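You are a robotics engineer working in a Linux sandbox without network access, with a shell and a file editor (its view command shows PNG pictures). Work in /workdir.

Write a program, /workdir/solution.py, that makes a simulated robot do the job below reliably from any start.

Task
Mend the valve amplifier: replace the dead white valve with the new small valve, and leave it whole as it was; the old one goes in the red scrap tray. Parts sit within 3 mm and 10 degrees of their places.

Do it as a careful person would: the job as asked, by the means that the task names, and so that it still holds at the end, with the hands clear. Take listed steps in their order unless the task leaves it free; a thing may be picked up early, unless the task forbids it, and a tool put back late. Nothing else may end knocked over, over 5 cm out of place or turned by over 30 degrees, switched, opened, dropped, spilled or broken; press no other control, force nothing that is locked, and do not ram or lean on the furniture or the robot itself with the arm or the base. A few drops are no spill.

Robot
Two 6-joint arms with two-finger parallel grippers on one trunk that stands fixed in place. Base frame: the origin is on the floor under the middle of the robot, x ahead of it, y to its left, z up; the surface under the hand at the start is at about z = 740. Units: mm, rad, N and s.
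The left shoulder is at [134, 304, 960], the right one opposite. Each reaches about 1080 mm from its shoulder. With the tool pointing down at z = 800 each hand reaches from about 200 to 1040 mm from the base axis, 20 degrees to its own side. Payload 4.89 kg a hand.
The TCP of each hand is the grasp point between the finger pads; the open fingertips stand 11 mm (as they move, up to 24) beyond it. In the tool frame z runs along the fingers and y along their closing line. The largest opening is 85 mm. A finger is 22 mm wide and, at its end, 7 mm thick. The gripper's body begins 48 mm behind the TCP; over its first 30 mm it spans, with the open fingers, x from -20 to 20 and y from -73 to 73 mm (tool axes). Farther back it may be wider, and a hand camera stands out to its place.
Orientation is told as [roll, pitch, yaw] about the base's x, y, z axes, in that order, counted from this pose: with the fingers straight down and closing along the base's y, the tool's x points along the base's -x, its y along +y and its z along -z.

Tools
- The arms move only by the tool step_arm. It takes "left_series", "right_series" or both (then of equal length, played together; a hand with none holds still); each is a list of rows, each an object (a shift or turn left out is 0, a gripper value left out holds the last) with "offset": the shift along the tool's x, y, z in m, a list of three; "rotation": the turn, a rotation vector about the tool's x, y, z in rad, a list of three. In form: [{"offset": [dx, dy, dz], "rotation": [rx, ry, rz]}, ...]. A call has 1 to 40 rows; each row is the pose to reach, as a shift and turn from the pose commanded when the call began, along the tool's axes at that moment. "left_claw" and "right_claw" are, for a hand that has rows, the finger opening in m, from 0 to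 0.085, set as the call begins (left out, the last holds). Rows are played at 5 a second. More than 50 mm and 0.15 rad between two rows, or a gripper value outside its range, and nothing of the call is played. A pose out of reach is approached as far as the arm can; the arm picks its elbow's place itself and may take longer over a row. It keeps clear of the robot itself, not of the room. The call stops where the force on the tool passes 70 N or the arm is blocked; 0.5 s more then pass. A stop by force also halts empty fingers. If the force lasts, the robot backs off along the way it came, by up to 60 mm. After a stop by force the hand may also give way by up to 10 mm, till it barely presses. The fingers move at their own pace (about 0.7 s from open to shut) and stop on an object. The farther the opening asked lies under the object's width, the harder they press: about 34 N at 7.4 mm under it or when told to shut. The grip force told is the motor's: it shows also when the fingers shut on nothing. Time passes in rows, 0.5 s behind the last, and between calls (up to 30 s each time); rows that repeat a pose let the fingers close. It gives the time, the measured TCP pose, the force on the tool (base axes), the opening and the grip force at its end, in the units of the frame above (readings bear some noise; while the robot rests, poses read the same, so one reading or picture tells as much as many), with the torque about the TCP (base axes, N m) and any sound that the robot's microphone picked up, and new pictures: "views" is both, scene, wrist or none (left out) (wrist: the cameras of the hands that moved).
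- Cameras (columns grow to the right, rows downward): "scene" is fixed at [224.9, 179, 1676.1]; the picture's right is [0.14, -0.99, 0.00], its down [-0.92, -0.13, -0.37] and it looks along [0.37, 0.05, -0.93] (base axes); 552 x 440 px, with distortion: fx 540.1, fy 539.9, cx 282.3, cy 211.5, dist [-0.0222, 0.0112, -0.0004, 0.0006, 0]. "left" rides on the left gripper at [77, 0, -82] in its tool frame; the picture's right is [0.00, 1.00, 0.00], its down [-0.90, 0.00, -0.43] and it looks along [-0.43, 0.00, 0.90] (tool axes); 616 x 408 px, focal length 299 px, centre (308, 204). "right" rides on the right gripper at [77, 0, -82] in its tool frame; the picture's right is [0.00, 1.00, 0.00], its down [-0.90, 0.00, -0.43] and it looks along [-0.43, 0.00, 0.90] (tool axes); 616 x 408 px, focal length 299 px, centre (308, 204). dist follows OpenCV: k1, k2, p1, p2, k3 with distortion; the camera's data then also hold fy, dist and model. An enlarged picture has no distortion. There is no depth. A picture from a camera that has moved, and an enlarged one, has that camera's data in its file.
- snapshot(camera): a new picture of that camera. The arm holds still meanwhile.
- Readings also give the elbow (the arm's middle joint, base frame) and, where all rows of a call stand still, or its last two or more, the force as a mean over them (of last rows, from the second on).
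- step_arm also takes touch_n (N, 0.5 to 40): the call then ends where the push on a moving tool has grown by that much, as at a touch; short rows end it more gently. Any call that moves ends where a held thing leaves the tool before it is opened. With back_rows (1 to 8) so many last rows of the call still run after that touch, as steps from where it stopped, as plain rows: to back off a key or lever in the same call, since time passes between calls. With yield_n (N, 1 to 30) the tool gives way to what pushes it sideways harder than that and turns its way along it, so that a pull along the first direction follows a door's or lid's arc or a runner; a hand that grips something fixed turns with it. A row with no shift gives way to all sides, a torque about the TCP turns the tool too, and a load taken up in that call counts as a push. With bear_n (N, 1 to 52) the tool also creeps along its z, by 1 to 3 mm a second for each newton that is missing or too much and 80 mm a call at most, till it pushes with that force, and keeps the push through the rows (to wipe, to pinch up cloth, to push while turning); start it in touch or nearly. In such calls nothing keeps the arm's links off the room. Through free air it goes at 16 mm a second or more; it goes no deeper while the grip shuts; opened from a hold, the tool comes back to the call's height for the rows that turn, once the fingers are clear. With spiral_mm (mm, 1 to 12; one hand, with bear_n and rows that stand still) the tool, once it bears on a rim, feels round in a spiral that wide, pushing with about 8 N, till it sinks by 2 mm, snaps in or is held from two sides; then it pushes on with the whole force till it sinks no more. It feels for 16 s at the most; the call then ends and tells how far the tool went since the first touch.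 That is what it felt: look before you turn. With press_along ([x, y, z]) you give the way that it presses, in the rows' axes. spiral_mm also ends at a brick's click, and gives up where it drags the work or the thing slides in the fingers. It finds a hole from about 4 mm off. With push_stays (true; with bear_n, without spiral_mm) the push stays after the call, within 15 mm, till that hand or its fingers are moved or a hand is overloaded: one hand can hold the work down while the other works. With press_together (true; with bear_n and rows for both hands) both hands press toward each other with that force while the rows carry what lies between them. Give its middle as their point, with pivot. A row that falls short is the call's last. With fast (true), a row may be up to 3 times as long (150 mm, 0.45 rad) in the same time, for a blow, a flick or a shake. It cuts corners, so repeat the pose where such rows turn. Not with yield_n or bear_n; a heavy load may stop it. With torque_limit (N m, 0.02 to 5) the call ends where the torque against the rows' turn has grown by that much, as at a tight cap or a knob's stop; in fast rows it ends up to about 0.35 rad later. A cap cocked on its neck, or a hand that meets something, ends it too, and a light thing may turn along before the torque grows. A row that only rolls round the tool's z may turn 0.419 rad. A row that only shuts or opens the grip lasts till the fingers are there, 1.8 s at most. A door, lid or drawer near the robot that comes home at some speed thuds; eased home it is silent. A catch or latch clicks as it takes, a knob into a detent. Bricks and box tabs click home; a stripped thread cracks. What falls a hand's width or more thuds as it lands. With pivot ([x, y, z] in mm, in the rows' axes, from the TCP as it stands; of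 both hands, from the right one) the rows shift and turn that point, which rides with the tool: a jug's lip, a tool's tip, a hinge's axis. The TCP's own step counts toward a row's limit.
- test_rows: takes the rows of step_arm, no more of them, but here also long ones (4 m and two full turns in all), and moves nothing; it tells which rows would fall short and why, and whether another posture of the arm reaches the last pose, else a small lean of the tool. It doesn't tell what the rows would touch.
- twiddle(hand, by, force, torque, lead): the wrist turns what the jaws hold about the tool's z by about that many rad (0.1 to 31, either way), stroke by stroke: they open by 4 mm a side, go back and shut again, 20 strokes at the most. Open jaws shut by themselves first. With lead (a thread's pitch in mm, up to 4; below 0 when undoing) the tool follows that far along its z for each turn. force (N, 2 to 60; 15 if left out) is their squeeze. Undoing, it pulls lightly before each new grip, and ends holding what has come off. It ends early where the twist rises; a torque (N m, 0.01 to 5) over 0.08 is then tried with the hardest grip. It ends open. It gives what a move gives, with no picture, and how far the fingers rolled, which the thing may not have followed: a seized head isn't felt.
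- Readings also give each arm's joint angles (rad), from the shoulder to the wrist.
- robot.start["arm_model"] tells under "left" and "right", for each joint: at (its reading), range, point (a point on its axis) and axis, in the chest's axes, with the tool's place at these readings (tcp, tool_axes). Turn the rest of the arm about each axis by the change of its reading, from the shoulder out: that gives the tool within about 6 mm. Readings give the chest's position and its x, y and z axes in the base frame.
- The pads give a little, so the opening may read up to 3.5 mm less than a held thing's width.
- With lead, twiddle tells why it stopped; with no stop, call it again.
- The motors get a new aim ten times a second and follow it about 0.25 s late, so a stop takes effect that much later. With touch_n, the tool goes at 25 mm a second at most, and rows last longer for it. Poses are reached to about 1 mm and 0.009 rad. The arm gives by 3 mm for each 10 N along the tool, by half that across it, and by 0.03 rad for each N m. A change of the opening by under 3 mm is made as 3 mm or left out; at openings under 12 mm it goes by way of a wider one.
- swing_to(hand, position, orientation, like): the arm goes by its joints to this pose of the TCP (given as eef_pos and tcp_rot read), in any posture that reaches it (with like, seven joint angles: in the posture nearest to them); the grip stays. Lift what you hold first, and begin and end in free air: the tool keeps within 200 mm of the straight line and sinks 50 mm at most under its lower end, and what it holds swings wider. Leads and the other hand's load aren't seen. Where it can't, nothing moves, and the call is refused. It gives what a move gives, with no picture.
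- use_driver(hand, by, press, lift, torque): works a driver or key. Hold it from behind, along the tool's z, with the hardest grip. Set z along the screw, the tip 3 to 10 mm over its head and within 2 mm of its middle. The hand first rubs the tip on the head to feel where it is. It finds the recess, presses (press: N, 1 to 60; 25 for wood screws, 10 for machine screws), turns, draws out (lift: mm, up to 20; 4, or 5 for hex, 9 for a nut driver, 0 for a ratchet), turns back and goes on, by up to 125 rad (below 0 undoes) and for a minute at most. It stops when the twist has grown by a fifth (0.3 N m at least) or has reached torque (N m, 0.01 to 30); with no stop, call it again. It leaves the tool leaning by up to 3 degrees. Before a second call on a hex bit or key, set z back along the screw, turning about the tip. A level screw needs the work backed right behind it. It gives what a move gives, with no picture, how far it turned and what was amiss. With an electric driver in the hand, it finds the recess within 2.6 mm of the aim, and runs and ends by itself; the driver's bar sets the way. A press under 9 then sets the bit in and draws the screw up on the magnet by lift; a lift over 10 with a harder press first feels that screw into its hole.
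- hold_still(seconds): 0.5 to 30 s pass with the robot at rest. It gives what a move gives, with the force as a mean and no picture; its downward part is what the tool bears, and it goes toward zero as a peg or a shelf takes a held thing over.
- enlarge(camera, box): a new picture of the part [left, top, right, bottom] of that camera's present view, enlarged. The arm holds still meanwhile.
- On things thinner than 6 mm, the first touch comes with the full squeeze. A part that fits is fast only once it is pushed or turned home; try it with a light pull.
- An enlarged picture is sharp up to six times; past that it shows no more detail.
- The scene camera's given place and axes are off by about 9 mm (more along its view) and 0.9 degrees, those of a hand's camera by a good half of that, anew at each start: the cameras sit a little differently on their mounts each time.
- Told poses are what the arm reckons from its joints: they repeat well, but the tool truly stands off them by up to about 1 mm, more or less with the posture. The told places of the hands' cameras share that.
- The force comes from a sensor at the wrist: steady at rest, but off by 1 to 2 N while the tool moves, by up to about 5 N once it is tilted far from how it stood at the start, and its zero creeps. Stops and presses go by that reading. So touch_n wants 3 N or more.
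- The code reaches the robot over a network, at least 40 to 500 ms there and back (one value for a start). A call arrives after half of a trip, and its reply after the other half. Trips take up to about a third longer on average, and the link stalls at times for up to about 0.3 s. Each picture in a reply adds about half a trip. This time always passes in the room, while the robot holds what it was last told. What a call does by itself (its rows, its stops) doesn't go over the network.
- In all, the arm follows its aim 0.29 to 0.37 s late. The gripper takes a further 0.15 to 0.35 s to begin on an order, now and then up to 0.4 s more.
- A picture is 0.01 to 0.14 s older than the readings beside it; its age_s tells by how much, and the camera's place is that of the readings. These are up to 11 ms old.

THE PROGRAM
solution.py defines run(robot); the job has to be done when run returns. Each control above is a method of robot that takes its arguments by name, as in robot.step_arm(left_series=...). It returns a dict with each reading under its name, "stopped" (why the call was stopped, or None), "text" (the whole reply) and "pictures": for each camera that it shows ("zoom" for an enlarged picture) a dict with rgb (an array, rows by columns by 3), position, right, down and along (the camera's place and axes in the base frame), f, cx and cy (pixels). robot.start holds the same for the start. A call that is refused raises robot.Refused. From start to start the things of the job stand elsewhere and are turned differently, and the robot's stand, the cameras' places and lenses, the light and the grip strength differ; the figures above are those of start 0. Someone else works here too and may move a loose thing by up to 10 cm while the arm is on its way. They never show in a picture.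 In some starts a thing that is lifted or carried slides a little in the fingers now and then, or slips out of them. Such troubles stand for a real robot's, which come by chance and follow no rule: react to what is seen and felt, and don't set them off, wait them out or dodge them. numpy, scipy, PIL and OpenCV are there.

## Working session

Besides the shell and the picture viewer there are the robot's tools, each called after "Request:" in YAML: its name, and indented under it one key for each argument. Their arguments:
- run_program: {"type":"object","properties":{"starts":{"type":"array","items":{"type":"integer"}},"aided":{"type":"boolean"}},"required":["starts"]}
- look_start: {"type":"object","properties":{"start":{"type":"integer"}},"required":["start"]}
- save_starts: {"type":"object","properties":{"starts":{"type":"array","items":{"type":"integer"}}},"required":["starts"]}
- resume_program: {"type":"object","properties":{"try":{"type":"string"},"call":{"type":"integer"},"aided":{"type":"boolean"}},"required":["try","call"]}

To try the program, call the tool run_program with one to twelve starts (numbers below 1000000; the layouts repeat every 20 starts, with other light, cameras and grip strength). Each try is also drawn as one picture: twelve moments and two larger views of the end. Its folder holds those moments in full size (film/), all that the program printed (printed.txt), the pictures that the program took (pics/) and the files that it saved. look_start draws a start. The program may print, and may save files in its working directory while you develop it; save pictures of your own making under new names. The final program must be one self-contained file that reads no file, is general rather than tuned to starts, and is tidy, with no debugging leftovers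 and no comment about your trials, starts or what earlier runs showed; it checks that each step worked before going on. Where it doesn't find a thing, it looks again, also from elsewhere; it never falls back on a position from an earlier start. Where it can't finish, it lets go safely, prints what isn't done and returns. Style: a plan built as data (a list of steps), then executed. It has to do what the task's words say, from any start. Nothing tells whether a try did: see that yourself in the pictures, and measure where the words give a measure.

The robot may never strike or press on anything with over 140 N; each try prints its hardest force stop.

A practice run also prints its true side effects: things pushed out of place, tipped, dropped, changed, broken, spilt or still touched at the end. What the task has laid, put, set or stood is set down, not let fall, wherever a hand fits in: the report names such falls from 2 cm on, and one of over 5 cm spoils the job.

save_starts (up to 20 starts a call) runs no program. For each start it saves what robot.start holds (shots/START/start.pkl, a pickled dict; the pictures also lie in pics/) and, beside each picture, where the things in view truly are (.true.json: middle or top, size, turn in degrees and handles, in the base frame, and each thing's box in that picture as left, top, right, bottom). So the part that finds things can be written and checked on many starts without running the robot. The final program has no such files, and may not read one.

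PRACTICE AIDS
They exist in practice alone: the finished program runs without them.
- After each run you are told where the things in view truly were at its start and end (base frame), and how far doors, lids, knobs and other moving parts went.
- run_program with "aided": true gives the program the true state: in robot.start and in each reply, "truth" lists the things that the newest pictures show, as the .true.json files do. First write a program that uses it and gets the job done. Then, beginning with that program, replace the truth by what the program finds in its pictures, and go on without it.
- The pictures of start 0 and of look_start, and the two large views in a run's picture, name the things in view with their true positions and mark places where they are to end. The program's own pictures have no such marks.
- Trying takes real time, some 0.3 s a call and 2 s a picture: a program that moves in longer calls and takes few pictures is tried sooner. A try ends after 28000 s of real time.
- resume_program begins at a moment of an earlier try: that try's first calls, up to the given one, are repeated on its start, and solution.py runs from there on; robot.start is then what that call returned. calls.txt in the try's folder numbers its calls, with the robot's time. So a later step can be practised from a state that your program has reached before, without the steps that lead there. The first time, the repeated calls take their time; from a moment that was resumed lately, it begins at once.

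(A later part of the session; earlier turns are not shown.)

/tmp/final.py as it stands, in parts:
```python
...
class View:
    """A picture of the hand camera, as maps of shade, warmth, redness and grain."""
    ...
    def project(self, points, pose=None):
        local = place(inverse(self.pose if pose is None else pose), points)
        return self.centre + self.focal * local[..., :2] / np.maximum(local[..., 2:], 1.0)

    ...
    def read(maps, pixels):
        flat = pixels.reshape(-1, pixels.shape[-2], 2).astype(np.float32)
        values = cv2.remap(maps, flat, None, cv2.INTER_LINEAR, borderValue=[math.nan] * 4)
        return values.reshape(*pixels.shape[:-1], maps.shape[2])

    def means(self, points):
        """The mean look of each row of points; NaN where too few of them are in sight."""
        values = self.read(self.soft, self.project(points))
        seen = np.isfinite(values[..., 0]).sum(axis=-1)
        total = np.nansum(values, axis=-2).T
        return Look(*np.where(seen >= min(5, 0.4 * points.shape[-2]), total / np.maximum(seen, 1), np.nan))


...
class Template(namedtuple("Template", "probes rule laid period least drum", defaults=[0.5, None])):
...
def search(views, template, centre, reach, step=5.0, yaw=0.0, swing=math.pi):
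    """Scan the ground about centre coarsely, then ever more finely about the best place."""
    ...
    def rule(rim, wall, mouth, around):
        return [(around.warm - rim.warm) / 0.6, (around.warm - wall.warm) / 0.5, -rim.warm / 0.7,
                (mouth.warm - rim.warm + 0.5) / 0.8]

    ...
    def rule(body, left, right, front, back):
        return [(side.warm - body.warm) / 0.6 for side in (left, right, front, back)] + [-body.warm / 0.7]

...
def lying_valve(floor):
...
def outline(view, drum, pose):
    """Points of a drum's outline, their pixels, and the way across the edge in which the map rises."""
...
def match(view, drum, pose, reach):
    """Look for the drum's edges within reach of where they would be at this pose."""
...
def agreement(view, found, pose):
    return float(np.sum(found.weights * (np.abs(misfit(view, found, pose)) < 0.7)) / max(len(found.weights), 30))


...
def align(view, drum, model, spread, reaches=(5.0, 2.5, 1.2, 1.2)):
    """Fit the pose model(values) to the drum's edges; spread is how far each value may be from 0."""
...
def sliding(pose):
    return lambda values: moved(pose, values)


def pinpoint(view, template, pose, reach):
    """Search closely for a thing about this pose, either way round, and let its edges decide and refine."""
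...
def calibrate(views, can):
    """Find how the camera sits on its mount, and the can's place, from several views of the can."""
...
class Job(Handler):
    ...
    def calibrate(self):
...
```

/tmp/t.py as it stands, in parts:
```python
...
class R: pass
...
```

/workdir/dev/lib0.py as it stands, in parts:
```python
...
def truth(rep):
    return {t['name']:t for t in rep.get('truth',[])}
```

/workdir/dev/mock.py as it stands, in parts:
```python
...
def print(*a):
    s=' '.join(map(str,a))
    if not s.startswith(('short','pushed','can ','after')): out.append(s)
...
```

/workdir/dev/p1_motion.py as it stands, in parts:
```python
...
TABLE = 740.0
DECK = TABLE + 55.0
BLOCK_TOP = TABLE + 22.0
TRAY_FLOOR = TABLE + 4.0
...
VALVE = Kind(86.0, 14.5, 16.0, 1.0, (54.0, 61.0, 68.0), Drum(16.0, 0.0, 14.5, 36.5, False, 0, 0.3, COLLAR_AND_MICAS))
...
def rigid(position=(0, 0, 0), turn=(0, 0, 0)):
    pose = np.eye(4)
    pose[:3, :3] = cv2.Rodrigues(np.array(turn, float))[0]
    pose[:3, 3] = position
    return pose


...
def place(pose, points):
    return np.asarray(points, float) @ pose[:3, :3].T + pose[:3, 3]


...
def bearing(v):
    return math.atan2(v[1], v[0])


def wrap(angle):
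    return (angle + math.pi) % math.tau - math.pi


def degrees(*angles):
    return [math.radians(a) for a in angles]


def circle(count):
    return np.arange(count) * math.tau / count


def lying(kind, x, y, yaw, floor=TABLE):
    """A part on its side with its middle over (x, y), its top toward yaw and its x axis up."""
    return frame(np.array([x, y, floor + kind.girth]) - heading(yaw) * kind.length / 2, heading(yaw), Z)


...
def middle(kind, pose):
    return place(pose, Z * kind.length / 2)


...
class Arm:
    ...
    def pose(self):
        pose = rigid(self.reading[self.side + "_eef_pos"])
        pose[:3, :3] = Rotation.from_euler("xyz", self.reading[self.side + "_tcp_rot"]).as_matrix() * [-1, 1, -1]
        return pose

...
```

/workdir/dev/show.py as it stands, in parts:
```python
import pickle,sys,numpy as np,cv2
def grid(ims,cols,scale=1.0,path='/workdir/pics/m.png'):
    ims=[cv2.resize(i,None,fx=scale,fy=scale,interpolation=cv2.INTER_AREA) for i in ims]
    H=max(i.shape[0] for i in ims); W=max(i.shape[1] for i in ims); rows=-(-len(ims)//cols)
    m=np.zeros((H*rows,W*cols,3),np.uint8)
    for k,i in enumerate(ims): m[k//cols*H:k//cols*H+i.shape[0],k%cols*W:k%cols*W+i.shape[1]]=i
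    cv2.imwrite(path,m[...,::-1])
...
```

```bash
cd /workdir && cat > dev/pm.py <<'EOF'
"""montage of a run's own pictures: pm.py RUN from to [cols] [w]"""
import sys,glob,cv2,numpy as np,os
run,a,b=sys.argv[1],int(sys.argv[2]),int(sys.argv[3]); cols=int(sys.argv[4]) if len(sys.argv)>4 else 4; w=int(sys.argv[5]) if len(sys.argv)>5 else 380
ims=[]
for f in sorted(glob.glob(f'/workdir/runs/{run}/pics/*_zoom.png')):
    n=int(os.path.basename(f)[:3])
    if a<=n<=b:
        im=cv2.imread(f); im=cv2.resize(im,(w,w*2//3),interpolation=cv2.INTER_AREA); cv2.putText(im,str(n),(4,18),0,0.6,(0,255,255),2); ims.append(im)
while len(ims)%cols: ims.append(np.zeros_like(ims[0]))
cv2.imwrite('/workdir/pics/m.png',np.vstack([np.hstack(ims[i:i+cols]) for i in range(0,len(ims),cols)]))
EOF
python dev/pm.py 020_start105 58 130 5 330; sed -n 56,127p runs/020_start105/calls.txt | tr '\n' ';'; cat runs/020_start105/pics/084_zoom.json
```

```text
56 118.6 s enlarge;57 121.8 s step_arm;58 122.0 s enlarge;59 123.6 s step_arm;60 126.2 s step_arm;61 128.3 s step_arm;62 128.5 s enlarge;63 131.3 s step_arm;64 132.5 s step_arm;65 134.6 s step_arm;66 134.8 s enlarge;67 137.2 s step_arm;68 137.4 s enlarge;69 144.0 s step_arm;70 144.2 s enlarge;71 149.6 s step_arm;72 149.8 s enlarge;73 151.4 s step_arm;74 154.1 s step_arm;75 156.1 s step_arm;76 156.4 s enlarge;77 159.2 s step_arm;78 167.2 s step_arm;79 168.6 s step_arm;80 176.4 s step_arm;81 176.6 s enlarge;82 177.0 s enlarge;83 178.7 s step_arm;84 181.4 s step_arm;85 188.2 s step_arm;86 190.1 s step_arm;87 192.3 s step_arm;88 192.5 s enlarge;89 196.1 s step_arm;90 196.3 s enlarge;91 201.1 s step_arm;92 201.4 s enlarge;93 205.3 s step_arm;94 205.6 s enlarge;95 209.8 s step_arm;96 210.0 s enlarge;97 214.9 s step_arm;98 215.1 s enlarge;99 217.5 s step_arm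;100 217.7 s enlarge;101 225.1 s step_arm;102 225.3 s enlarge;103 228.5 s step_arm;104 228.8 s enlarge;105 230.3 s step_arm;106 232.9 s step_arm;107 234.8 s step_arm;108 236.8 s step_arm;109 238.8 s step_arm;110 241.2 s step_arm;111 241.4 s enlarge;112 244.0 s step_arm;113 244.2 s enlarge;114 250.7 s step_arm;115 250.9 s enlarge;116 257.7 s step_arm;117 258.0 s enlarge;118 263.6 s step_arm;119 263.8 s enlarge;120 268.6 s step_arm;121 268.8 s enlarge;122 271.3 s step_arm;123 271.5 s enlarge;124 278.5 s step_arm;125 278.7 s enlarge;126 282.5 s step_arm;127 282.7 s enlarge;{"position": [734.2, 397.5, 979.0], "right": [-0.0016, 1.0, -0.0007], "down": [0.9955, 0.0017, 0.0949], "along": [0.0949, -0.0005, -0.9955], "f": 480.3, "cx": 292.0, "cy": 192.8, "age_s": 0.12}
```

View /workdir/pics/m.png

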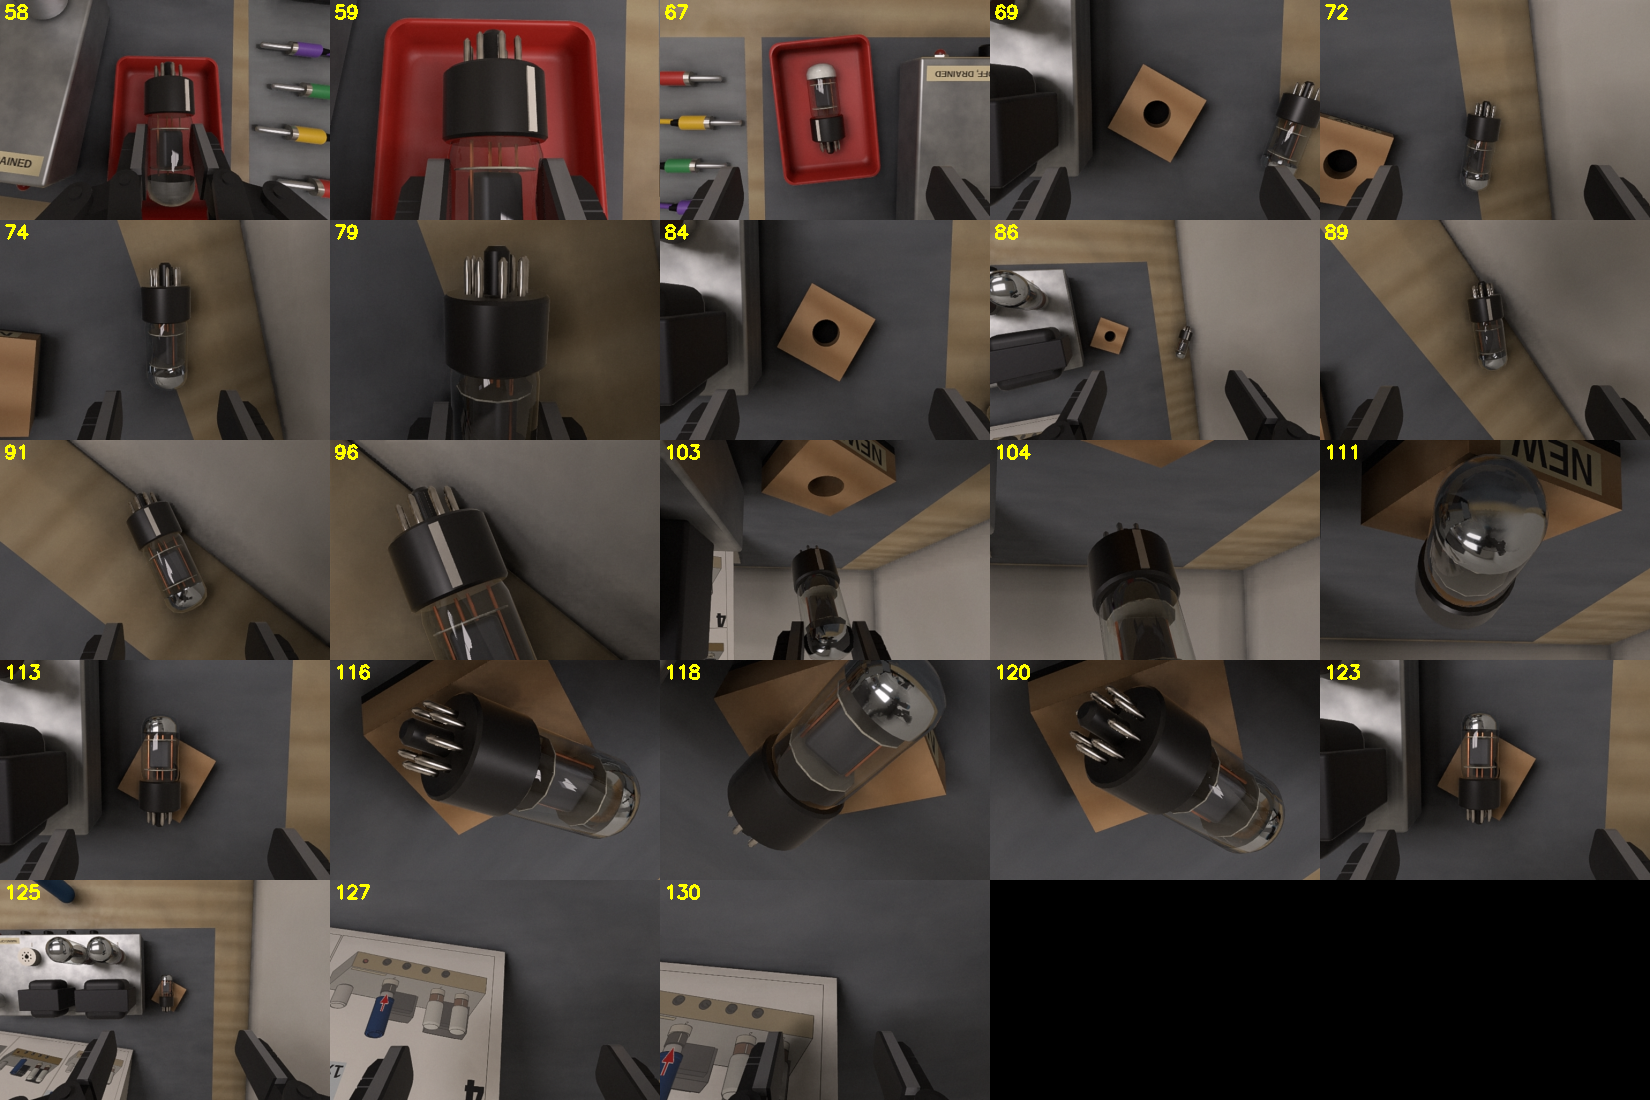

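```bash
cd /workdir && cp solution.py /tmp/sol_020.py && cat > solution.py <<'EOF'
def run(robot):
    s = robot.start
    print(s["text"][:900])
    r = robot.snapshot(camera="left")
    for t in r.get("truth", []):
        if "new" in t["name"] or "block" in t["name"]: print(t)
EOF
```

```text
(no output)
```

Request:
resume_program:
  try: "020_start105"
  call: 78
  aided: true

```text
start 105: the program ran to its end; ended at 168 s after 1 calls; force stops 0; side effects: new valve is still touched; picture: runs/021_start105/film.png
truly, at the start (base frame, mm): big power valve middle [675.0, 232.0, 848.0], turned -90.0 degrees; big power valve middle [675.0, 292.0, 848.0], turned -90.0 degrees; new small valve middle [771.0, 514.0, 756.0], turned 62.0 degrees; blue shielding can middle [675.0, 115.0, 841.0], turned -90.0 degrees; dead white valve middle [675.0, 115.0, 839.0], turned -90.0 degrees; scrap tray top [674.0, -74.0, 744.0], turned -84.0 degrees; valve block middle [757.0, 397.0, 751.0], turned -119.0 degrees; valve amplifier chassis middle [706.0, 170.0, 803.0], turned -90.0 degrees; red scrap tray middle [674.0, -74.0, 756.0], turned -84.0 degrees; red jack plug middle [644.0, -211.0, 747.0], turned 179.0 degrees
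truly, at the end (base frame, mm): new small valve middle [488.0, 305.0, 774.0], turned 122.0 degrees; blue shielding can middle [524.0, 160.0, 786.0], turned -90.0 degrees; dead white valve middle [673.0, -74.0, 760.0], turned 98.0 degrees; scrap tray top [674.0, -74.0, 744.0], turned -84.0 degrees; valve amplifier chassis middle [706.0, 170.0, 803.0], turned -90.0 degrees; red scrap tray middle [674.0, -74.0, 756.0], turned -84.0 degrees; red jack plug middle [644.0, -211.0, 747.0], turned 179.0 degrees
t: 167.2
left_eef_pos: [459.5, 283.7, 806.3]
left_tcp_rot: [-0.005, 0.56, -2.634]
left_ft_force: [0.9, -1.8, 0.1]
left_mean force: [0.53, -2.29, 0.45]
left_torque: [0.18, 0.15, 0.25]
left_opening: 29.6
left_grip_force: 38.6
left_joint angles: [0.215, 0.384, 0.0, 2.569, 3.389, 1.936, -2.499]
left_elbow: [214.1, 378.9, 1353.9]
right_eef_pos: [419.9, -349.8, 1099.8]
right_tcp_rot: [0.0, 0.0, 0.0]
right_ft_force: [-0.3, 0.5, -0.4]
right_mean force: [-0.39, 0.29, -0.35]
right_torque: [-0.07, -0.05, 0.0]
right_opening: 85.3
right_grip_force: 0.1
right_joint angles: [-0.182, -0.361, 0.0, 1.972, 1.611, 1.571, -0.182]
right_elbow: [-87.1, -386.1, 1357.0]
left joints allow a turn about the tool's z of: [0.524, -5.411]
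chest position: [0.1, 0.0, 959.9]
chest axes: [[1.0, 0.0, 0.0], [0.0, 1.0, 0.0], [0.0, 0.0, 1.0]]
{'name': 'new small valve', 'centre': [488.0, 305.0, 774.0], 'size': [32.0, 32.0, 86.0], 'yaw': 122.0, 'tilt': 60, 'foot_top_z': [735.0, 813.0]}
{'name': 'valve block', 'centre': [757.0, 397.0, 751.0], 'size': [60.0, 60.0, 22.0], 'yaw': -119.0, 'tilt': 0, 'foot_top_z': [740.0, 762.0]}
```

Request:
resume_program:
  try: "020_start105"
  call: 77
  aided: true

```text
start 105: the program ran to its end; ended at 160 s after 1 calls; force stops 0; side effects: new valve is still touched; picture: runs/022_start105/film.png
truly, at the start (base frame, mm): big power valve middle [675.0, 232.0, 848.0], turned -90.0 degrees; big power valve middle [675.0, 292.0, 848.0], turned -90.0 degrees; new small valve middle [771.0, 514.0, 756.0], turned 62.0 degrees; blue shielding can middle [675.0, 115.0, 841.0], turned -90.0 degrees; dead white valve middle [675.0, 115.0, 839.0], turned -90.0 degrees; scrap tray top [674.0, -74.0, 744.0], turned -84.0 degrees; valve block middle [757.0, 397.0, 751.0], turned -119.0 degrees; valve amplifier chassis middle [706.0, 170.0, 803.0], turned -90.0 degrees; red scrap tray middle [674.0, -74.0, 756.0], turned -84.0 degrees; red jack plug middle [644.0, -211.0, 747.0], turned 179.0 degrees
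truly, at the end (base frame, mm): new small valve middle [807.0, 572.0, 781.0], turned -128.0 degrees; blue shielding can middle [524.0, 160.0, 786.0], turned -90.0 degrees; dead white valve middle [673.0, -74.0, 760.0], turned 98.0 degrees; scrap tray top [674.0, -74.0, 744.0], turned -84.0 degrees; valve block middle [757.0, 397.0, 751.0], turned -119.0 degrees; valve amplifier chassis middle [706.0, 170.0, 803.0], turned -90.0 degrees; red jack plug middle [644.0, -211.0, 747.0], turned 179.0 degrees
t: 159.2
left_eef_pos: [832.5, 549.9, 809.7]
left_tcp_rot: [0.164, 0.612, -0.815]
left_ft_force: [-1.5, -5.4, -2.4]
left_torque: [0.01, -0.02, 0.1]
left_opening: 32.8
left_grip_force: 43.8
left_joint angles: [-0.164, 1.04, 0.0, 0.918, 1.738, 2.168, -0.962]
left_elbow: [423.1, 473.0, 1175.1]
right_eef_pos: [420.0, -350.0, 1099.7]
right_tcp_rot: [0.0, 0.0, 0.0]
right_ft_force: [-0.6, 0.5, 0.6]
right_torque: [-0.06, -0.1, 0.0]
right_opening: 85.3
right_grip_force: 0.0
right_joint angles: [-0.182, -0.361, 0.0, 1.972, 1.611, 1.571, -0.182]
right_elbow: [-87.0, -386.1, 1357.1]
left joints allow a turn about the tool's z of: [2.094, -4.014]
chest position: [0.1, -0.1, 959.9]
chest axes: [[1.0, 0.0, 0.0], [0.0, 1.0, 0.0001], [0.0, -0.0001, 1.0]]
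{'name': 'new small valve', 'centre': [807.0, 572.0, 781.0], 'size': [32.0, 32.0, 86.0], 'yaw': -128.0, 'tilt': 63, 'foot_top_z': [744.0, 818.0]}
{'name': 'valve block', 'centre': [757.0, 397.0, 751.0], 'size': [60.0, 60.0, 22.0], 'yaw': -119.0, 'tilt': 0, 'foot_top_z': [740.0, 762.0]}
```

Request:
resume_program:
  try: "020_start105"
  call: 80
  aided: true

```text
start 105: the program ran to its end; ended at 177 s after 1 calls; force stops 0; side effects: new valve is still touched; picture: runs/023_start105/film.png
truly, at the start (base frame, mm): big power valve middle [675.0, 232.0, 848.0], turned -90.0 degrees; big power valve middle [675.0, 292.0, 848.0], turned -90.0 degrees; new small valve middle [771.0, 514.0, 756.0], turned 62.0 degrees; blue shielding can middle [675.0, 115.0, 841.0], turned -90.0 degrees; dead white valve middle [675.0, 115.0, 839.0], turned -90.0 degrees; scrap tray top [674.0, -74.0, 744.0], turned -84.0 degrees; valve block middle [757.0, 397.0, 751.0], turned -119.0 degrees; valve amplifier chassis middle [706.0, 170.0, 803.0], turned -90.0 degrees; red scrap tray middle [674.0, -74.0, 756.0], turned -84.0 degrees; red jack plug middle [644.0, -211.0, 747.0], turned 179.0 degrees
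truly, at the end (base frame, mm): new small valve middle [772.0, 393.0, 830.0], turned -98.0 degrees; blue shielding can middle [524.0, 160.0, 786.0], turned -90.0 degrees; dead white valve middle [673.0, -74.0, 760.0], turned 98.0 degrees; scrap tray top [674.0, -74.0, 744.0], turned -84.0 degrees; valve block middle [757.0, 397.0, 751.0], turned -119.0 degrees; valve amplifier chassis middle [706.0, 170.0, 803.0], turned -90.0 degrees; valve leaflet middle [961.0, 85.0, 873.0], turned -99.0 degrees; red jack plug middle [644.0, -211.0, 747.0], turned 179.0 degrees
t: 176.4
left_eef_pos: [740.6, 395.9, 865.4]
left_tcp_rot: [0.012, -1.011, 0.124]
left_ft_force: [1.4, -2.4, 1.6]
left_mean force: [1.19, -2.59, 1.56]
left_torque: [0.11, 0.3, 0.51]
left_opening: 30.9
left_grip_force: 42.7
left_joint angles: [-0.175, 0.719, 0.0, 2.091, 3.821, 1.539, -0.026]
left_elbow: [337.1, 461.9, 1279.9]
right_eef_pos: [419.9, -349.8, 1099.8]
right_tcp_rot: [0.0, 0.0, 0.0]
right_ft_force: [-0.7, 0.4, 0.1]
right_mean force: [-0.57, 0.48, -0.08]
right_torque: [-0.04, -0.11, 0.0]
right_opening: 85.3
right_grip_force: 0.1
right_joint angles: [-0.182, -0.361, 0.0, 1.972, 1.611, 1.571, -0.182]
right_elbow: [-87.1, -386.1, 1357.0]
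left joints allow a turn about the tool's z of: [2.967, -2.967]
chest position: [0.1, 0.0, 959.9]
chest axes: [[1.0, 0.0, 0.0], [0.0, 1.0, 0.0], [0.0, 0.0, 1.0]]
{'name': 'new small valve', 'centre': [772.0, 393.0, 831.0], 'size': [32.0, 32.0, 86.0], 'yaw': -98.0, 'tilt': 33, 'foot_top_z': [784.0, 877.0]}
{'name': 'valve block', 'centre': [757.0, 397.0, 751.0], 'size': [60.0, 60.0, 22.0], 'yaw': -119.0, 'tilt': 0, 'foot_top_z': [740.0, 762.0]}
```

```bash
cd /workdir && cp /tmp/sol_020.py solution.py; ls runs/020_start101/pics | grep zoom.png | cut -c1-3 | tr '\n' ' '; python dev/pm.py 020_start101 135 300 7 240
```

```text
003 006 008 011 013 016 018 021 023 026 031 035 041 044 046 053 057 058 066 069 071 073 078 082 090 092 097 101 102 108 110 112 115 117 122 127 129 137 139 144 149 152 154 158 162 167 170 175 179 185 188 192 198 200 202 207 212 214 217 221 224 230 232 236 239 243 250 252 254 256 259 261 263 265 267 269 272 274 276 278 280 282 
```

View /workdir/pics/m.png

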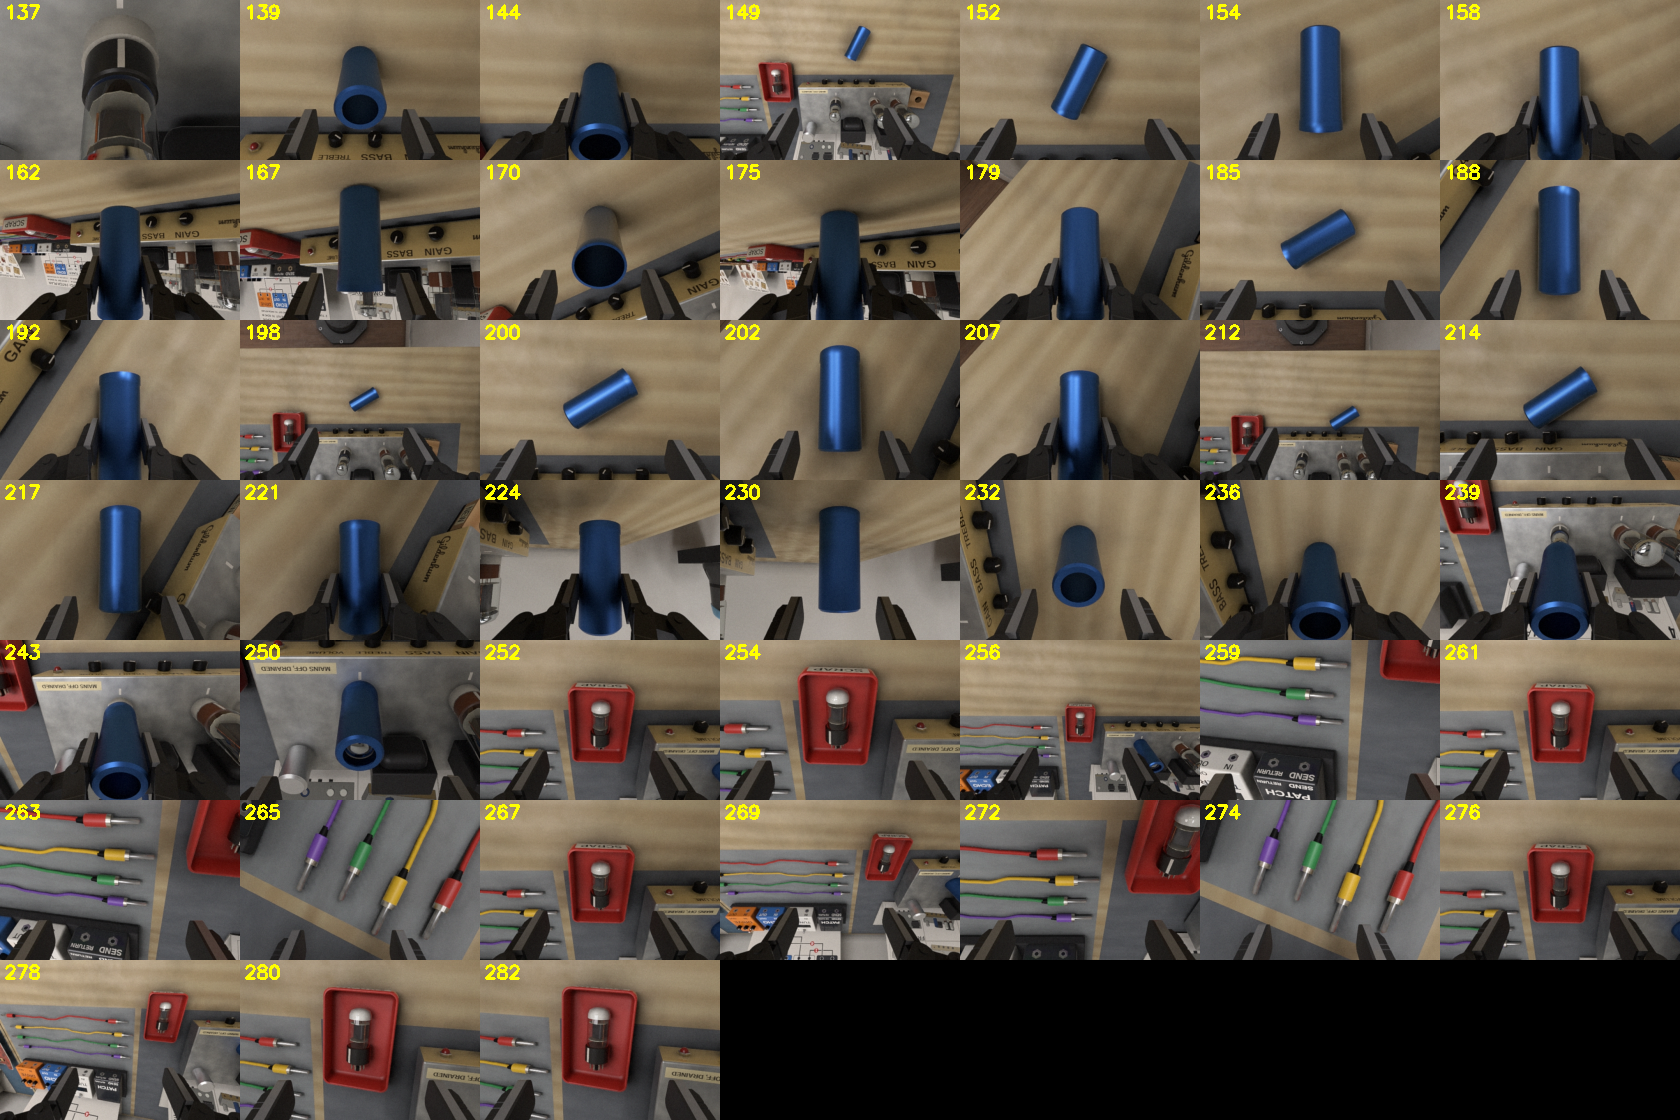

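```bash
cd /workdir && cat > dev/off.py <<'EOF'
"""offline access to a run's own pictures"""
import sys,json,glob,os,pickle
os.environ['OMP_NUM_THREADS']='1'; os.environ['OPENBLAS_NUM_THREADS']='1'
for _f in ('p1_motion','p2_vision','p3_job'): exec(compile(open(f'/workdir/dev/{_f}.py').read(),_f,'exec'))
np.set_printoptions(precision=2,suppress=True,linewidth=170)
def nums(run): return sorted(int(os.path.basename(f)[:3]) for f in glob.glob(f'/workdir/runs/{run}/pics/*_zoom.png'))
def pic(run,n):
    p=json.load(open(f'/workdir/runs/{run}/pics/{n:03d}_zoom.json')); p['rgb']=cv2.imread(f'/workdir/runs/{run}/pics/{n:03d}_zoom.png')[...,::-1].copy(); return p
def vw(run,n,err,target):
    p=pic(run,n); d=(np.array(target,float)-p['position'])@np.array(p['along']); return View(p,err,d)
def cal(run,sock):
    err=np.zeros(6); t=(*sock,DECK+60); ns=nums(run)[3:9]
    f=calibrate([vw(run,n,err,t) for n in ns],rigid((*sock,DECK)))
    return err,f
def clues(view,t,pose):
    return np.tanh(t.rule(**{k:view.means(place(pose,p)[None]) for k,p in t.probes.items()})).ravel()
EOF
cat > /tmp/t1.py <<'EOF'
exec(open('/workdir/dev/off.py').read())
run='020_start101'; err,f=cal(run,(825,115)); print(err,f.score,f.pose[:3,3])
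T=lying_valve(TRAY_FLOOR); P=lying(VALVE,773,-77,math.pi,TRAY_FLOOR)
for n in (66,252,254,261,280,282):
    v=vw(run,n,err,(773,-77,760)); f=pinpoint(v,T,P,42.); a=align(v,VALVE.drum,sliding(f.pose),(1,1,1))
    print(n,'%.2f'%f.score,middle(VALVE,f.pose),'edges %.2f'%a.score,clues(v,T,f.pose),'scale %.1f'%v.scale)
T=lying_valve(TABLE)
for n in (259,263,272):
    p=pic(run,n); c=np.array(p['position']); r=np.array(p['along'])+(p['rgb'].shape[1]/2-p['cx'])/p['f']*np.array(p['right'])+(p['rgb'].shape[0]/2-p['cy'])/p['f']*np.array(p['down']); at=c+r*(756-c[2])/r[2]
    v=vw(run,n,err,at); f=pinpoint(v,T,lying(VALVE,at[0],at[1],0),42.); a=align(v,VALVE.drum,sliding(f.pose),(1,1,1))
    print(n,'%.2f'%f.score,middle(VALVE,f.pose),'edges %.2f'%a.score,clues(v,T,f.pose),'scale %.1f'%v.scale)
run='020_start105'; err,f=cal(run,(675,115))
for n in (72,89,113,123,127,130):
    p=pic(run,n); c=np.array(p['position']); r=np.array(p['along'])+(p['rgb'].shape[1]/2-p['cx'])/p['f']*np.array(p['right'])+(p['rgb'].shape[0]/2-p['cy'])/p['f']*np.array(p['down']); at=c+r*(756-c[2])/r[2]
    for fl in (TABLE,BLOCK_TOP):
        T=lying_valve(fl)
        v=vw(run,n,err,at); f=pinpoint(v,T,lying(VALVE,at[0],at[1],0,fl),42.); a=align(v,VALVE.drum,sliding(f.pose),(1,1,1))
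        print(n,'%.2f'%f.score,middle(VALVE,f.pose),'edges %.2f'%a.score,clues(v,T,f.pose),'scale %.1f'%v.scale)
EOF
python /tmp/t1.py
```

```text
[ 0.07 -4.9  -1.3  -0.   -0.01  0.  ] 0.8305905759334564 [824.52 114.72 794.99]
66 0.81 [773.37 -74.23 760.  ] edges 0.57 [ 0.87  0.98  0.81  0.68  0.96  0.98 -0.72] scale 2.0
252 0.69 [773.49 -77.43 760.  ] edges 0.79 [ 0.86  0.97 -0.17  0.8   0.67  0.83  0.49] scale 1.6
254 0.80 [773.37 -77.67 760.  ] edges 0.82 [ 0.83  0.97 -0.04  0.8   0.75  0.89  0.4 ] scale 2.0
261 0.69 [773.08 -77.2  760.  ] edges 0.79 [ 0.85  0.96 -0.13  0.82  0.64  0.8   0.54] scale 1.6
280 0.83 [773.39 -74.25 760.  ] edges 0.59 [ 0.88  0.98  0.86  0.7   0.96  0.98 -0.72] scale 1.9
282 0.81 [773.68 -74.67 760.  ] edges 0.55 [ 0.88  0.98  0.82  0.66  0.96  0.98 -0.78] scale 2.0
259 0.77 [ 914.61 -190.88  756.  ] edges 0.05 [0.43 0.43 0.93 0.81 1.   1.   0.82] scale 1.9
263 0.80 [ 872.37 -200.1   756.  ] edges 0.10 [0.58 0.44 0.98 0.83 0.99 1.   0.78] scale 1.9
272 0.83 [ 866.13 -201.35  756.  ] edges 0.13 [0.64 0.52 0.99 0.86 1.   1.   0.79] scale 1.9
72 0.96 [771.75 513.75 756.  ] edges 0.75 [0.89 0.82 1.   1.   1.   0.99 0.86] scale 1.9
72 0.95 [767.52 506.16 778.  ] edges 0.36 [0.96 0.87 0.99 0.99 0.98 0.99 0.87] scale 1.9
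89 0.90 [805.44 573.44 756.  ] edges 0.76 [0.68 0.79 0.97 0.99 0.98 0.93 0.71] scale 1.9
89 0.91 [803.8  564.85 778.  ] edges 0.42 [0.93 0.87 0.99 0.99 0.94 0.89 0.74] scale 1.9
113 0.91 [760.27 391.31 756.  ] edges 0.58 [0.75 0.96 1.   1.   0.91 0.96 0.76] scale 2.1
113 0.95 [753.36 392.17 778.  ] edges 0.86 [0.83 0.92 1.   1.   0.99 0.99 0.73] scale 2.1
123 0.91 [759.94 389.97 756.  ] edges 0.58 [0.78 0.95 1.   1.   0.93 0.99 0.72] scale 2.1
123 0.94 [753.34 392.52 778.  ] edges 0.88 [0.82 0.93 1.   1.   0.99 0.99 0.71] scale 2.1
127 0.78 [935.08 302.45 756.  ] edges 0.05 [0.46 0.68 0.9  0.82 0.93 0.93 0.76] scale 1.9
127 0.73 [925.66 312.32 778.  ] edges 0.10 [0.78 0.34 0.39 0.89 0.98 0.94 0.78] scale 1.9
130 0.74 [952.57 317.3  756.  ] edges 0.03 [0.51 0.76 0.74 0.81 0.98 0.96 0.42] scale 2.6
130 0.80 [984.82 347.   778.  ] edges 0.18 [0.46 0.58 0.92 0.86 0.97 0.96 0.86] scale 2.6
```

```bash
cd /workdir && cat > /tmp/t2.py <<'EOF'
exec(open('/workdir/dev/off.py').read())
run='020_start101'; err,f=cal(run,(825,115))
T=lying_valve(TRAY_FLOOR); P=lying(VALVE,773,-77,math.pi,TRAY_FLOOR); ims=[]
for n in (254,280):
    v=vw(run,n,err,(773,-77,760)); f=pinpoint(v,T,P,42.); print(f.pose[:3,2], v.pose[:3,3])
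    im=cv2.resize(v.rgb.astype(np.uint8)[...,::-1],None,fx=3,fy=3,interpolation=cv2.INTER_CUBIC)
    for i,(k,p) in enumerate(T.probes.items()):
        for q in v.project(place(f.pose,p)): cv2.circle(im,tuple(((q+.5)*3).astype(int).tolist()),3,[(0,255,0),(255,255,0),(0,255,255),(255,0,255),(255,0,0),(255,255,255),(0,128,255),(0,128,255)][i],-1)
    c=((v.project(middle(VALVE,f.pose)[None])[0])*3).astype(int); ims.append(im[max(c[1]-400,0):,max(c[0]-350,0):][:800,:700])
cv2.imwrite('/workdir/pics/m.png',np.hstack(ims))
EOF
python /tmp/t2.py
```

```text
[-1.    0.02  0.  ] [654.66 -73.35 970.23]
[-1.   -0.04  0.  ] [697.53 -33.33 985.33]
```

View /workdir/pics/m.png

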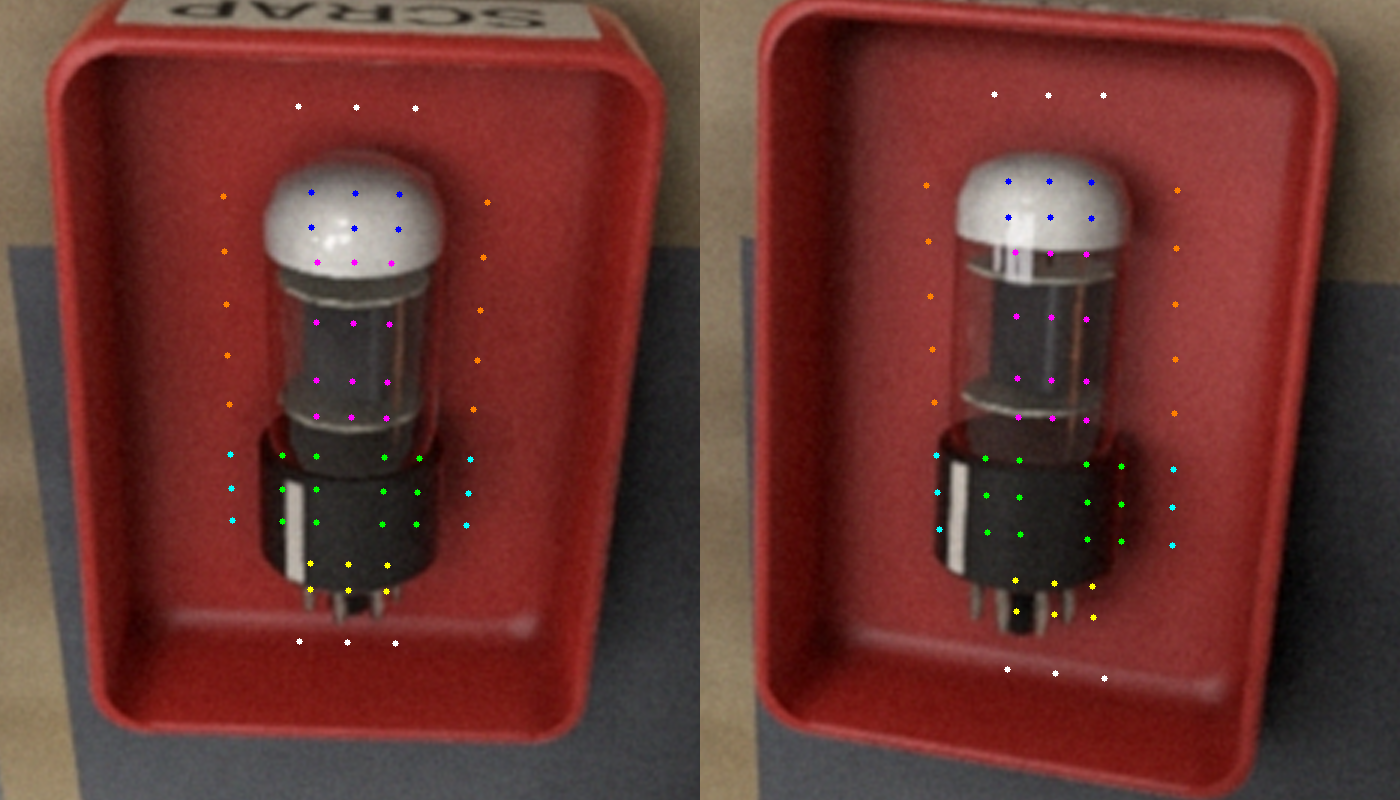

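```bash
cd /workdir && ls -d runs/*/shots.pkl | wc -l; cat > /tmp/t3.py <<'EOF'
import re,glob,numpy as np,math,collections
num=r'[-\d.]+'
ch=[]; sc=collections.defaultdict(list); ins=collections.defaultdict(list)
for f in sorted(glob.glob('/workdir/runs/01[3-9]_*/log.txt')):
    L=open(f).read().split('\n'); last=None; prev=''; run=f.split('/')[-2]
    for i,l in enumerate(L):
        m=re.search(r'held (.*) in tool \[(.*?)\] z\[(.*?)\]',l)
        if m:
            p=np.array(m[2].split(),float); z=np.array(m[3].split(),float); z/=np.linalg.norm(z)
            if last and last[0]==m[1] and ('align' in prev):
                sw=math.degrees(math.acos(min(1,z@last[2]))); d=np.linalg.norm(p+z*55-last[1]-last[2]*55)
                if sw>5 or d>5: ch.append((run,m[1][:4],round(sw),round(d)))
            last=(m[1],p,z)
        if ' note ' in l: last=None
        m=re.search(r'align (\d+) (%s)'%num,l); s=re.search(r'search \[(\d+)\] (\w+) (%s)'%num,prev)
        if m and s and s[1]==m[1]: sc[s[2]].append((float(s[3]),float(m[2]),run,m[1]))
        elif m and last: ins[last[0]].append((float(m[2]),run,m[1]))
        if 'truth' not in l: prev=l
print(ch)
for k,v in sc.items():
    best={}
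    for a,b,r,n in v:
        if a+.3*b>sum(x*w for x,w in zip(best.get((r,n),(-9,0)),(1,.3))): best[r,n]=(a,b)
    v=sorted(best.items(),key=lambda kv:kv[1][0]+.6*kv[1][1]); print(k,len(v),[(a,b,r[:3]+r[9:],n) for (r,n),(a,b) in v[:14]])
for k,v in ins.items(): print(k,len(v),sorted(v)[:8])
EOF
python /tmp/t3.py
```

```text
32
[('016_start1', 'new ', 9, 4), ('016_start15', 'can', 1, 6), ('016_start18', 'can', 1, 10), ('016_start4', 'new ', 16, 13), ('016_start4', 'new ', 5, 10), ('016_start4', 'new ', 1, 9), ('016_start4', 'new ', 1, 8), ('016_start4', 'new ', 1, 7), ('016_start4', 'new ', 1, 6), ('016_start4', 'new ', 1, 9), ('016_start5', 'can', 1, 9), ('016_start5', 'new ', 1, 6), ('017_start13', 'new ', 9, 1), ('017_start13', 'can', 0, 8), ('018_start31', 'can', 0, 6), ('018_start36', 'can', 0, 8), ('019_start45', 'new ', 0, 7)]
rim 2 [(0.88, 0.67, '0161', '12'), (0.91, 0.82, '01945', '12')]
base 124 [(0.89, 0.28, '01615', '21'), (0.93, 0.35, '01831', '29'), (0.9, 0.48, '01942', '21'), (0.94, 0.48, '01618', '21'), (0.95, 0.48, '01615', '20'), (0.95, 0.54, '01826', '20'), (0.93, 0.58, '01952', '20'), (0.87, 0.71, '0161', '21'), (0.87, 0.71, '01837', '18'), (0.79, 0.85, '01830', '18'), (0.89, 0.69, '01952', '43'), (0.81, 0.85, '01830', '40'), (0.92, 0.67, '01831', '52'), (0.95, 0.62, '01949', '21')]
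hole 53 [(0.55, 0.0, '0164', '34'), (0.64, 0.0, '0164', '46'), (0.64, 0.0, '0164', '49'), (0.63, 0.4, '01837', '23'), (0.5, 0.97, '0164', '23'), (0.67, 0.77, '01957', '23'), (0.57, 0.94, '01714', '30'), (0.56, 0.97, '01827', '23'), (0.6, 0.97, '01823', '23'), (0.61, 0.97, '01836', '23'), (0.62, 0.98, '01615', '27'), (0.61, 1.0, '01949', '27'), (0.62, 0.99, '01826', '27'), (0.63, 0.99, '01832', '23')]
body 16 [(0.81, 0.91, '0161', '43'), (0.88, 0.81, '01713', '58'), (0.88, 0.81, '01959', '50'), (0.88, 0.83, '01959', '41'), (0.87, 0.85, '01713', '16'), (0.89, 0.84, '01714', '46'), (0.9, 0.84, '0161', '42'), (0.89, 0.86, '01714', '15'), (0.88, 0.89, '01714', '16'), (0.91, 0.85, '01713', '49'), (0.89, 0.89, '01713', '15'), (0.9, 0.9, '01713', '57'), (0.9, 0.9, '01714', '45'), (0.86, 0.97, '01959', '42')]
can 488 [(0.01, '016_start1', '54'), (0.02, '016_start1', '50'), (0.02, '016_start1', '52'), (0.03, '016_start1', '49'), (0.03, '016_start1', '51'), (0.03, '016_start1', '52'), (0.03, '016_start1', '52'), (0.03, '016_start1', '53')]
dead valve 126 [(0.06, '016_start1', '17'), (0.08, '016_start5', '17'), (0.11, '016_start8', '17'), (0.15, '016_start4', '17'), (0.3, '015_start4', '15'), (0.3, '015_start5', '15'), (0.33, '015_start3', '15'), (0.34, '015_start1', '15')]
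new valve 404 [(0.02, '016_start5', '23'), (0.02, '016_start5', '28'), (0.03, '016_start4', '31'), (0.03, '016_start4', '32'), (0.03, '016_start4', '32'), (0.03, '016_start4', '32'), (0.03, '016_start4', '32'), (0.03, '016_start4', '32')]
```

```bash
cd /workdir && cat > dev/lyset.py <<'EOF'
"""dataset of close looks at lying valves from dev runs -> /tmp/lyset.pkl"""
import re,glob,pickle,numpy as np
out=[]
for f in sorted(glob.glob('/workdir/runs/0[12]*/log.txt')):
    run=f.split('/')[-2]
    if not glob.glob(f[:-7]+'shots.pkl'): continue
    L=open(f).read().split('\n'); truth={}; prev=''; got={}
    for l in L:
        m=re.search(r'truth (.*) \[(.*?)\] (\S+) (\S+)',l)
        if m: truth[m[1]]=(np.array(m[2].split(','),float),float(m[3]),float(m[4])); continue
        m=re.search(r'align (\d+) ',l); s=re.search(r'search \[(\d+)\] base \S+ \[(.*?)\] (\S+)',prev)
        if m and s and s[1]==m[1]:
            p=np.array(s[2].split(),float)
            c=[t for n,t in truth.items() if 'small' in n or 'white' in n]
            c=[t for t in c if t[2]>80 and np.linalg.norm(t[0]-p)<25]
            if c: got.setdefault(int(m[1]),(c[0],p,float(s[3])))
        prev=l
    try: S=pickle.load(open(f[:-7]+'shots.pkl','rb'))
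    except Exception as e: print(run,e); continue
    for n,(t,p,y) in got.items():
        if 'blind' in S[n] and 'told' in S[n]: out.append((run,n,{k:v for k,v in S[n].items() if k!='marks'},t,p,y))
pickle.dump(out,open('/tmp/lyset.pkl','wb')); print(len(out))
EOF
python dev/lyset.py; cat >> dev/off.py <<'EOF'
def from_shot(s):
    T=s['told']; v=View(dict(position=T[:3,3],along=T[:3,2],right=T[:3,0],f=s['f'],cx=s['centre'][0]+.5,cy=s['centre'][1]+.5,rgb=s['rgb']),s['error'],s['f']/s['scale'])
    b=s['blind']; h,w=s['rgb'].shape[:2]
    if b.ndim==1: b=np.unpackbits(b)[:h*w].reshape(h,w)
    b=b.astype(bool); v.sharp[b]=np.nan; v.soft[b]=np.nan
    return v
EOF
cat > /tmp/t4.py <<'EOF'
exec(open('/workdir/dev/off.py').read())
import time
D=pickle.load(open('/tmp/lyset.pkl','rb')); R=[]; t0=time.time()
for run,n,s,t,p,y in D:
    v=from_shot(s); fl=t[0][2]-16; fl=min((TABLE,TRAY_FLOOR,DECK),key=lambda q:abs(q-fl)); T=lying_valve(fl)
    f=pinpoint(v,T,lying(VALVE,p[0]+3,p[1]-2,math.radians(y),fl),12.); e=agreement(v,match(v,VALVE.drum,f.pose,1.2),f.pose)
    d=(middle(VALVE,f.pose)-t[0]); R.append((f.score,e,d@f.pose[:3,1],d@f.pose[:3,2],math.degrees(wrap(2*(bearing(f.pose[:3,2])-math.radians(t[1]+90)))/2),run[:3]+run[9:],n))
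A=np.array([r[:5] for r in R]); print(len(R),'t',(time.time()-t0)/len(R),'rms',np.sqrt((A[:,2:]**2).mean(0)),'score min',np.sort(A[:,0])[:6],'edge',np.sort(A[:,1])[:8])
for r in sorted(R,key=lambda r:-abs(r[2])-abs(r[4])/3+r[1])[:10]: print(np.array(r[:5]),r[5:])
EOF
python /tmp/t4.py
```

```text
118
118 t 0.16692307035801773 rms [0.89 1.66 8.93] score min [0.79 0.81 0.82 0.83 0.85 0.87] edge [0.13 0.14 0.21 0.22 0.38 0.53 0.56 0.63]
[ 0.83  0.13  6.25 12.72 20.  ] ('01615', 21)
[ 0.91  0.21  3.44  2.41 13.73] ('01615', 20)
[ 0.94  0.22 -0.69  4.72 13.64] ('01618', 21)
[ 0.93  0.38 -0.59  4.44 14.  ] ('01831', 29)
[ 0.9   0.14 -0.8   8.05 11.36] ('01942', 21)
[ 0.9   0.85 -1.07 -0.57 12.03] ('01944', 21)
[ 0.94  0.89 -1.12  0.45 11.84] ('0164', 21)
[ 0.95  0.8  -1.04  0.16 11.42] ('01944', 24)
[ 0.93  0.8  -0.84  0.56 12.01] ('01944', 20)
[ 0.95  0.78  1.09  0.04 11.2 ] ('01951', 20)
```

```bash
cd /workdir && cat > /tmp/t5.py <<'EOF'
exec(open('/workdir/dev/off.py').read())
D=pickle.load(open('/tmp/lyset.pkl','rb')); ims=[]
for run,n,s,t,p,y in D:
    if (run[:3]+run[9:],n) not in (('01615',21),('01615',20),('01618',21),('01831',29),('01942',21),('01826',20)): continue
    v=from_shot(s); fl=t[0][2]-16; fl=min((TABLE,TRAY_FLOOR,DECK),key=lambda q:abs(q-fl)); T=lying_valve(fl)
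    f=pinpoint(v,T,lying(VALVE,p[0]+3,p[1]-2,math.radians(y),fl),12.)
    k=5/v.scale; im=cv2.resize(np.clip(v.rgb*1.5,0,255).astype(np.uint8)[...,::-1],None,fx=k,fy=k,interpolation=cv2.INTER_CUBIC)
    for q in outline(v,VALVE.drum,f.pose)[1]: cv2.circle(im,tuple(((q+.5)*k).astype(int).tolist()),2,(0,255,0),-1)
    cv2.circle(im,tuple(((v.project(t[0][None])[0]+.5)*k).astype(int).tolist()),4,(0,0,255),-1)
    im=cv2.copyMakeBorder(im,300,300,300,300,0); c=(v.project(middle(VALVE,f.pose)[None])[0]*k).astype(int)+300; im=im[c[1]-250:c[1]+250,c[0]-250:c[0]+250].copy(); cv2.putText(im,f'{run} {n} {t[0]}',(4,18),0,.5,(0,255,255),1); ims.append(im)
cv2.imwrite('/workdir/pics/m.png',np.vstack([np.hstack(ims[:3]),np.hstack(ims[3:6])]))
EOF
python /tmp/t5.py
```

```text
(no output)
```

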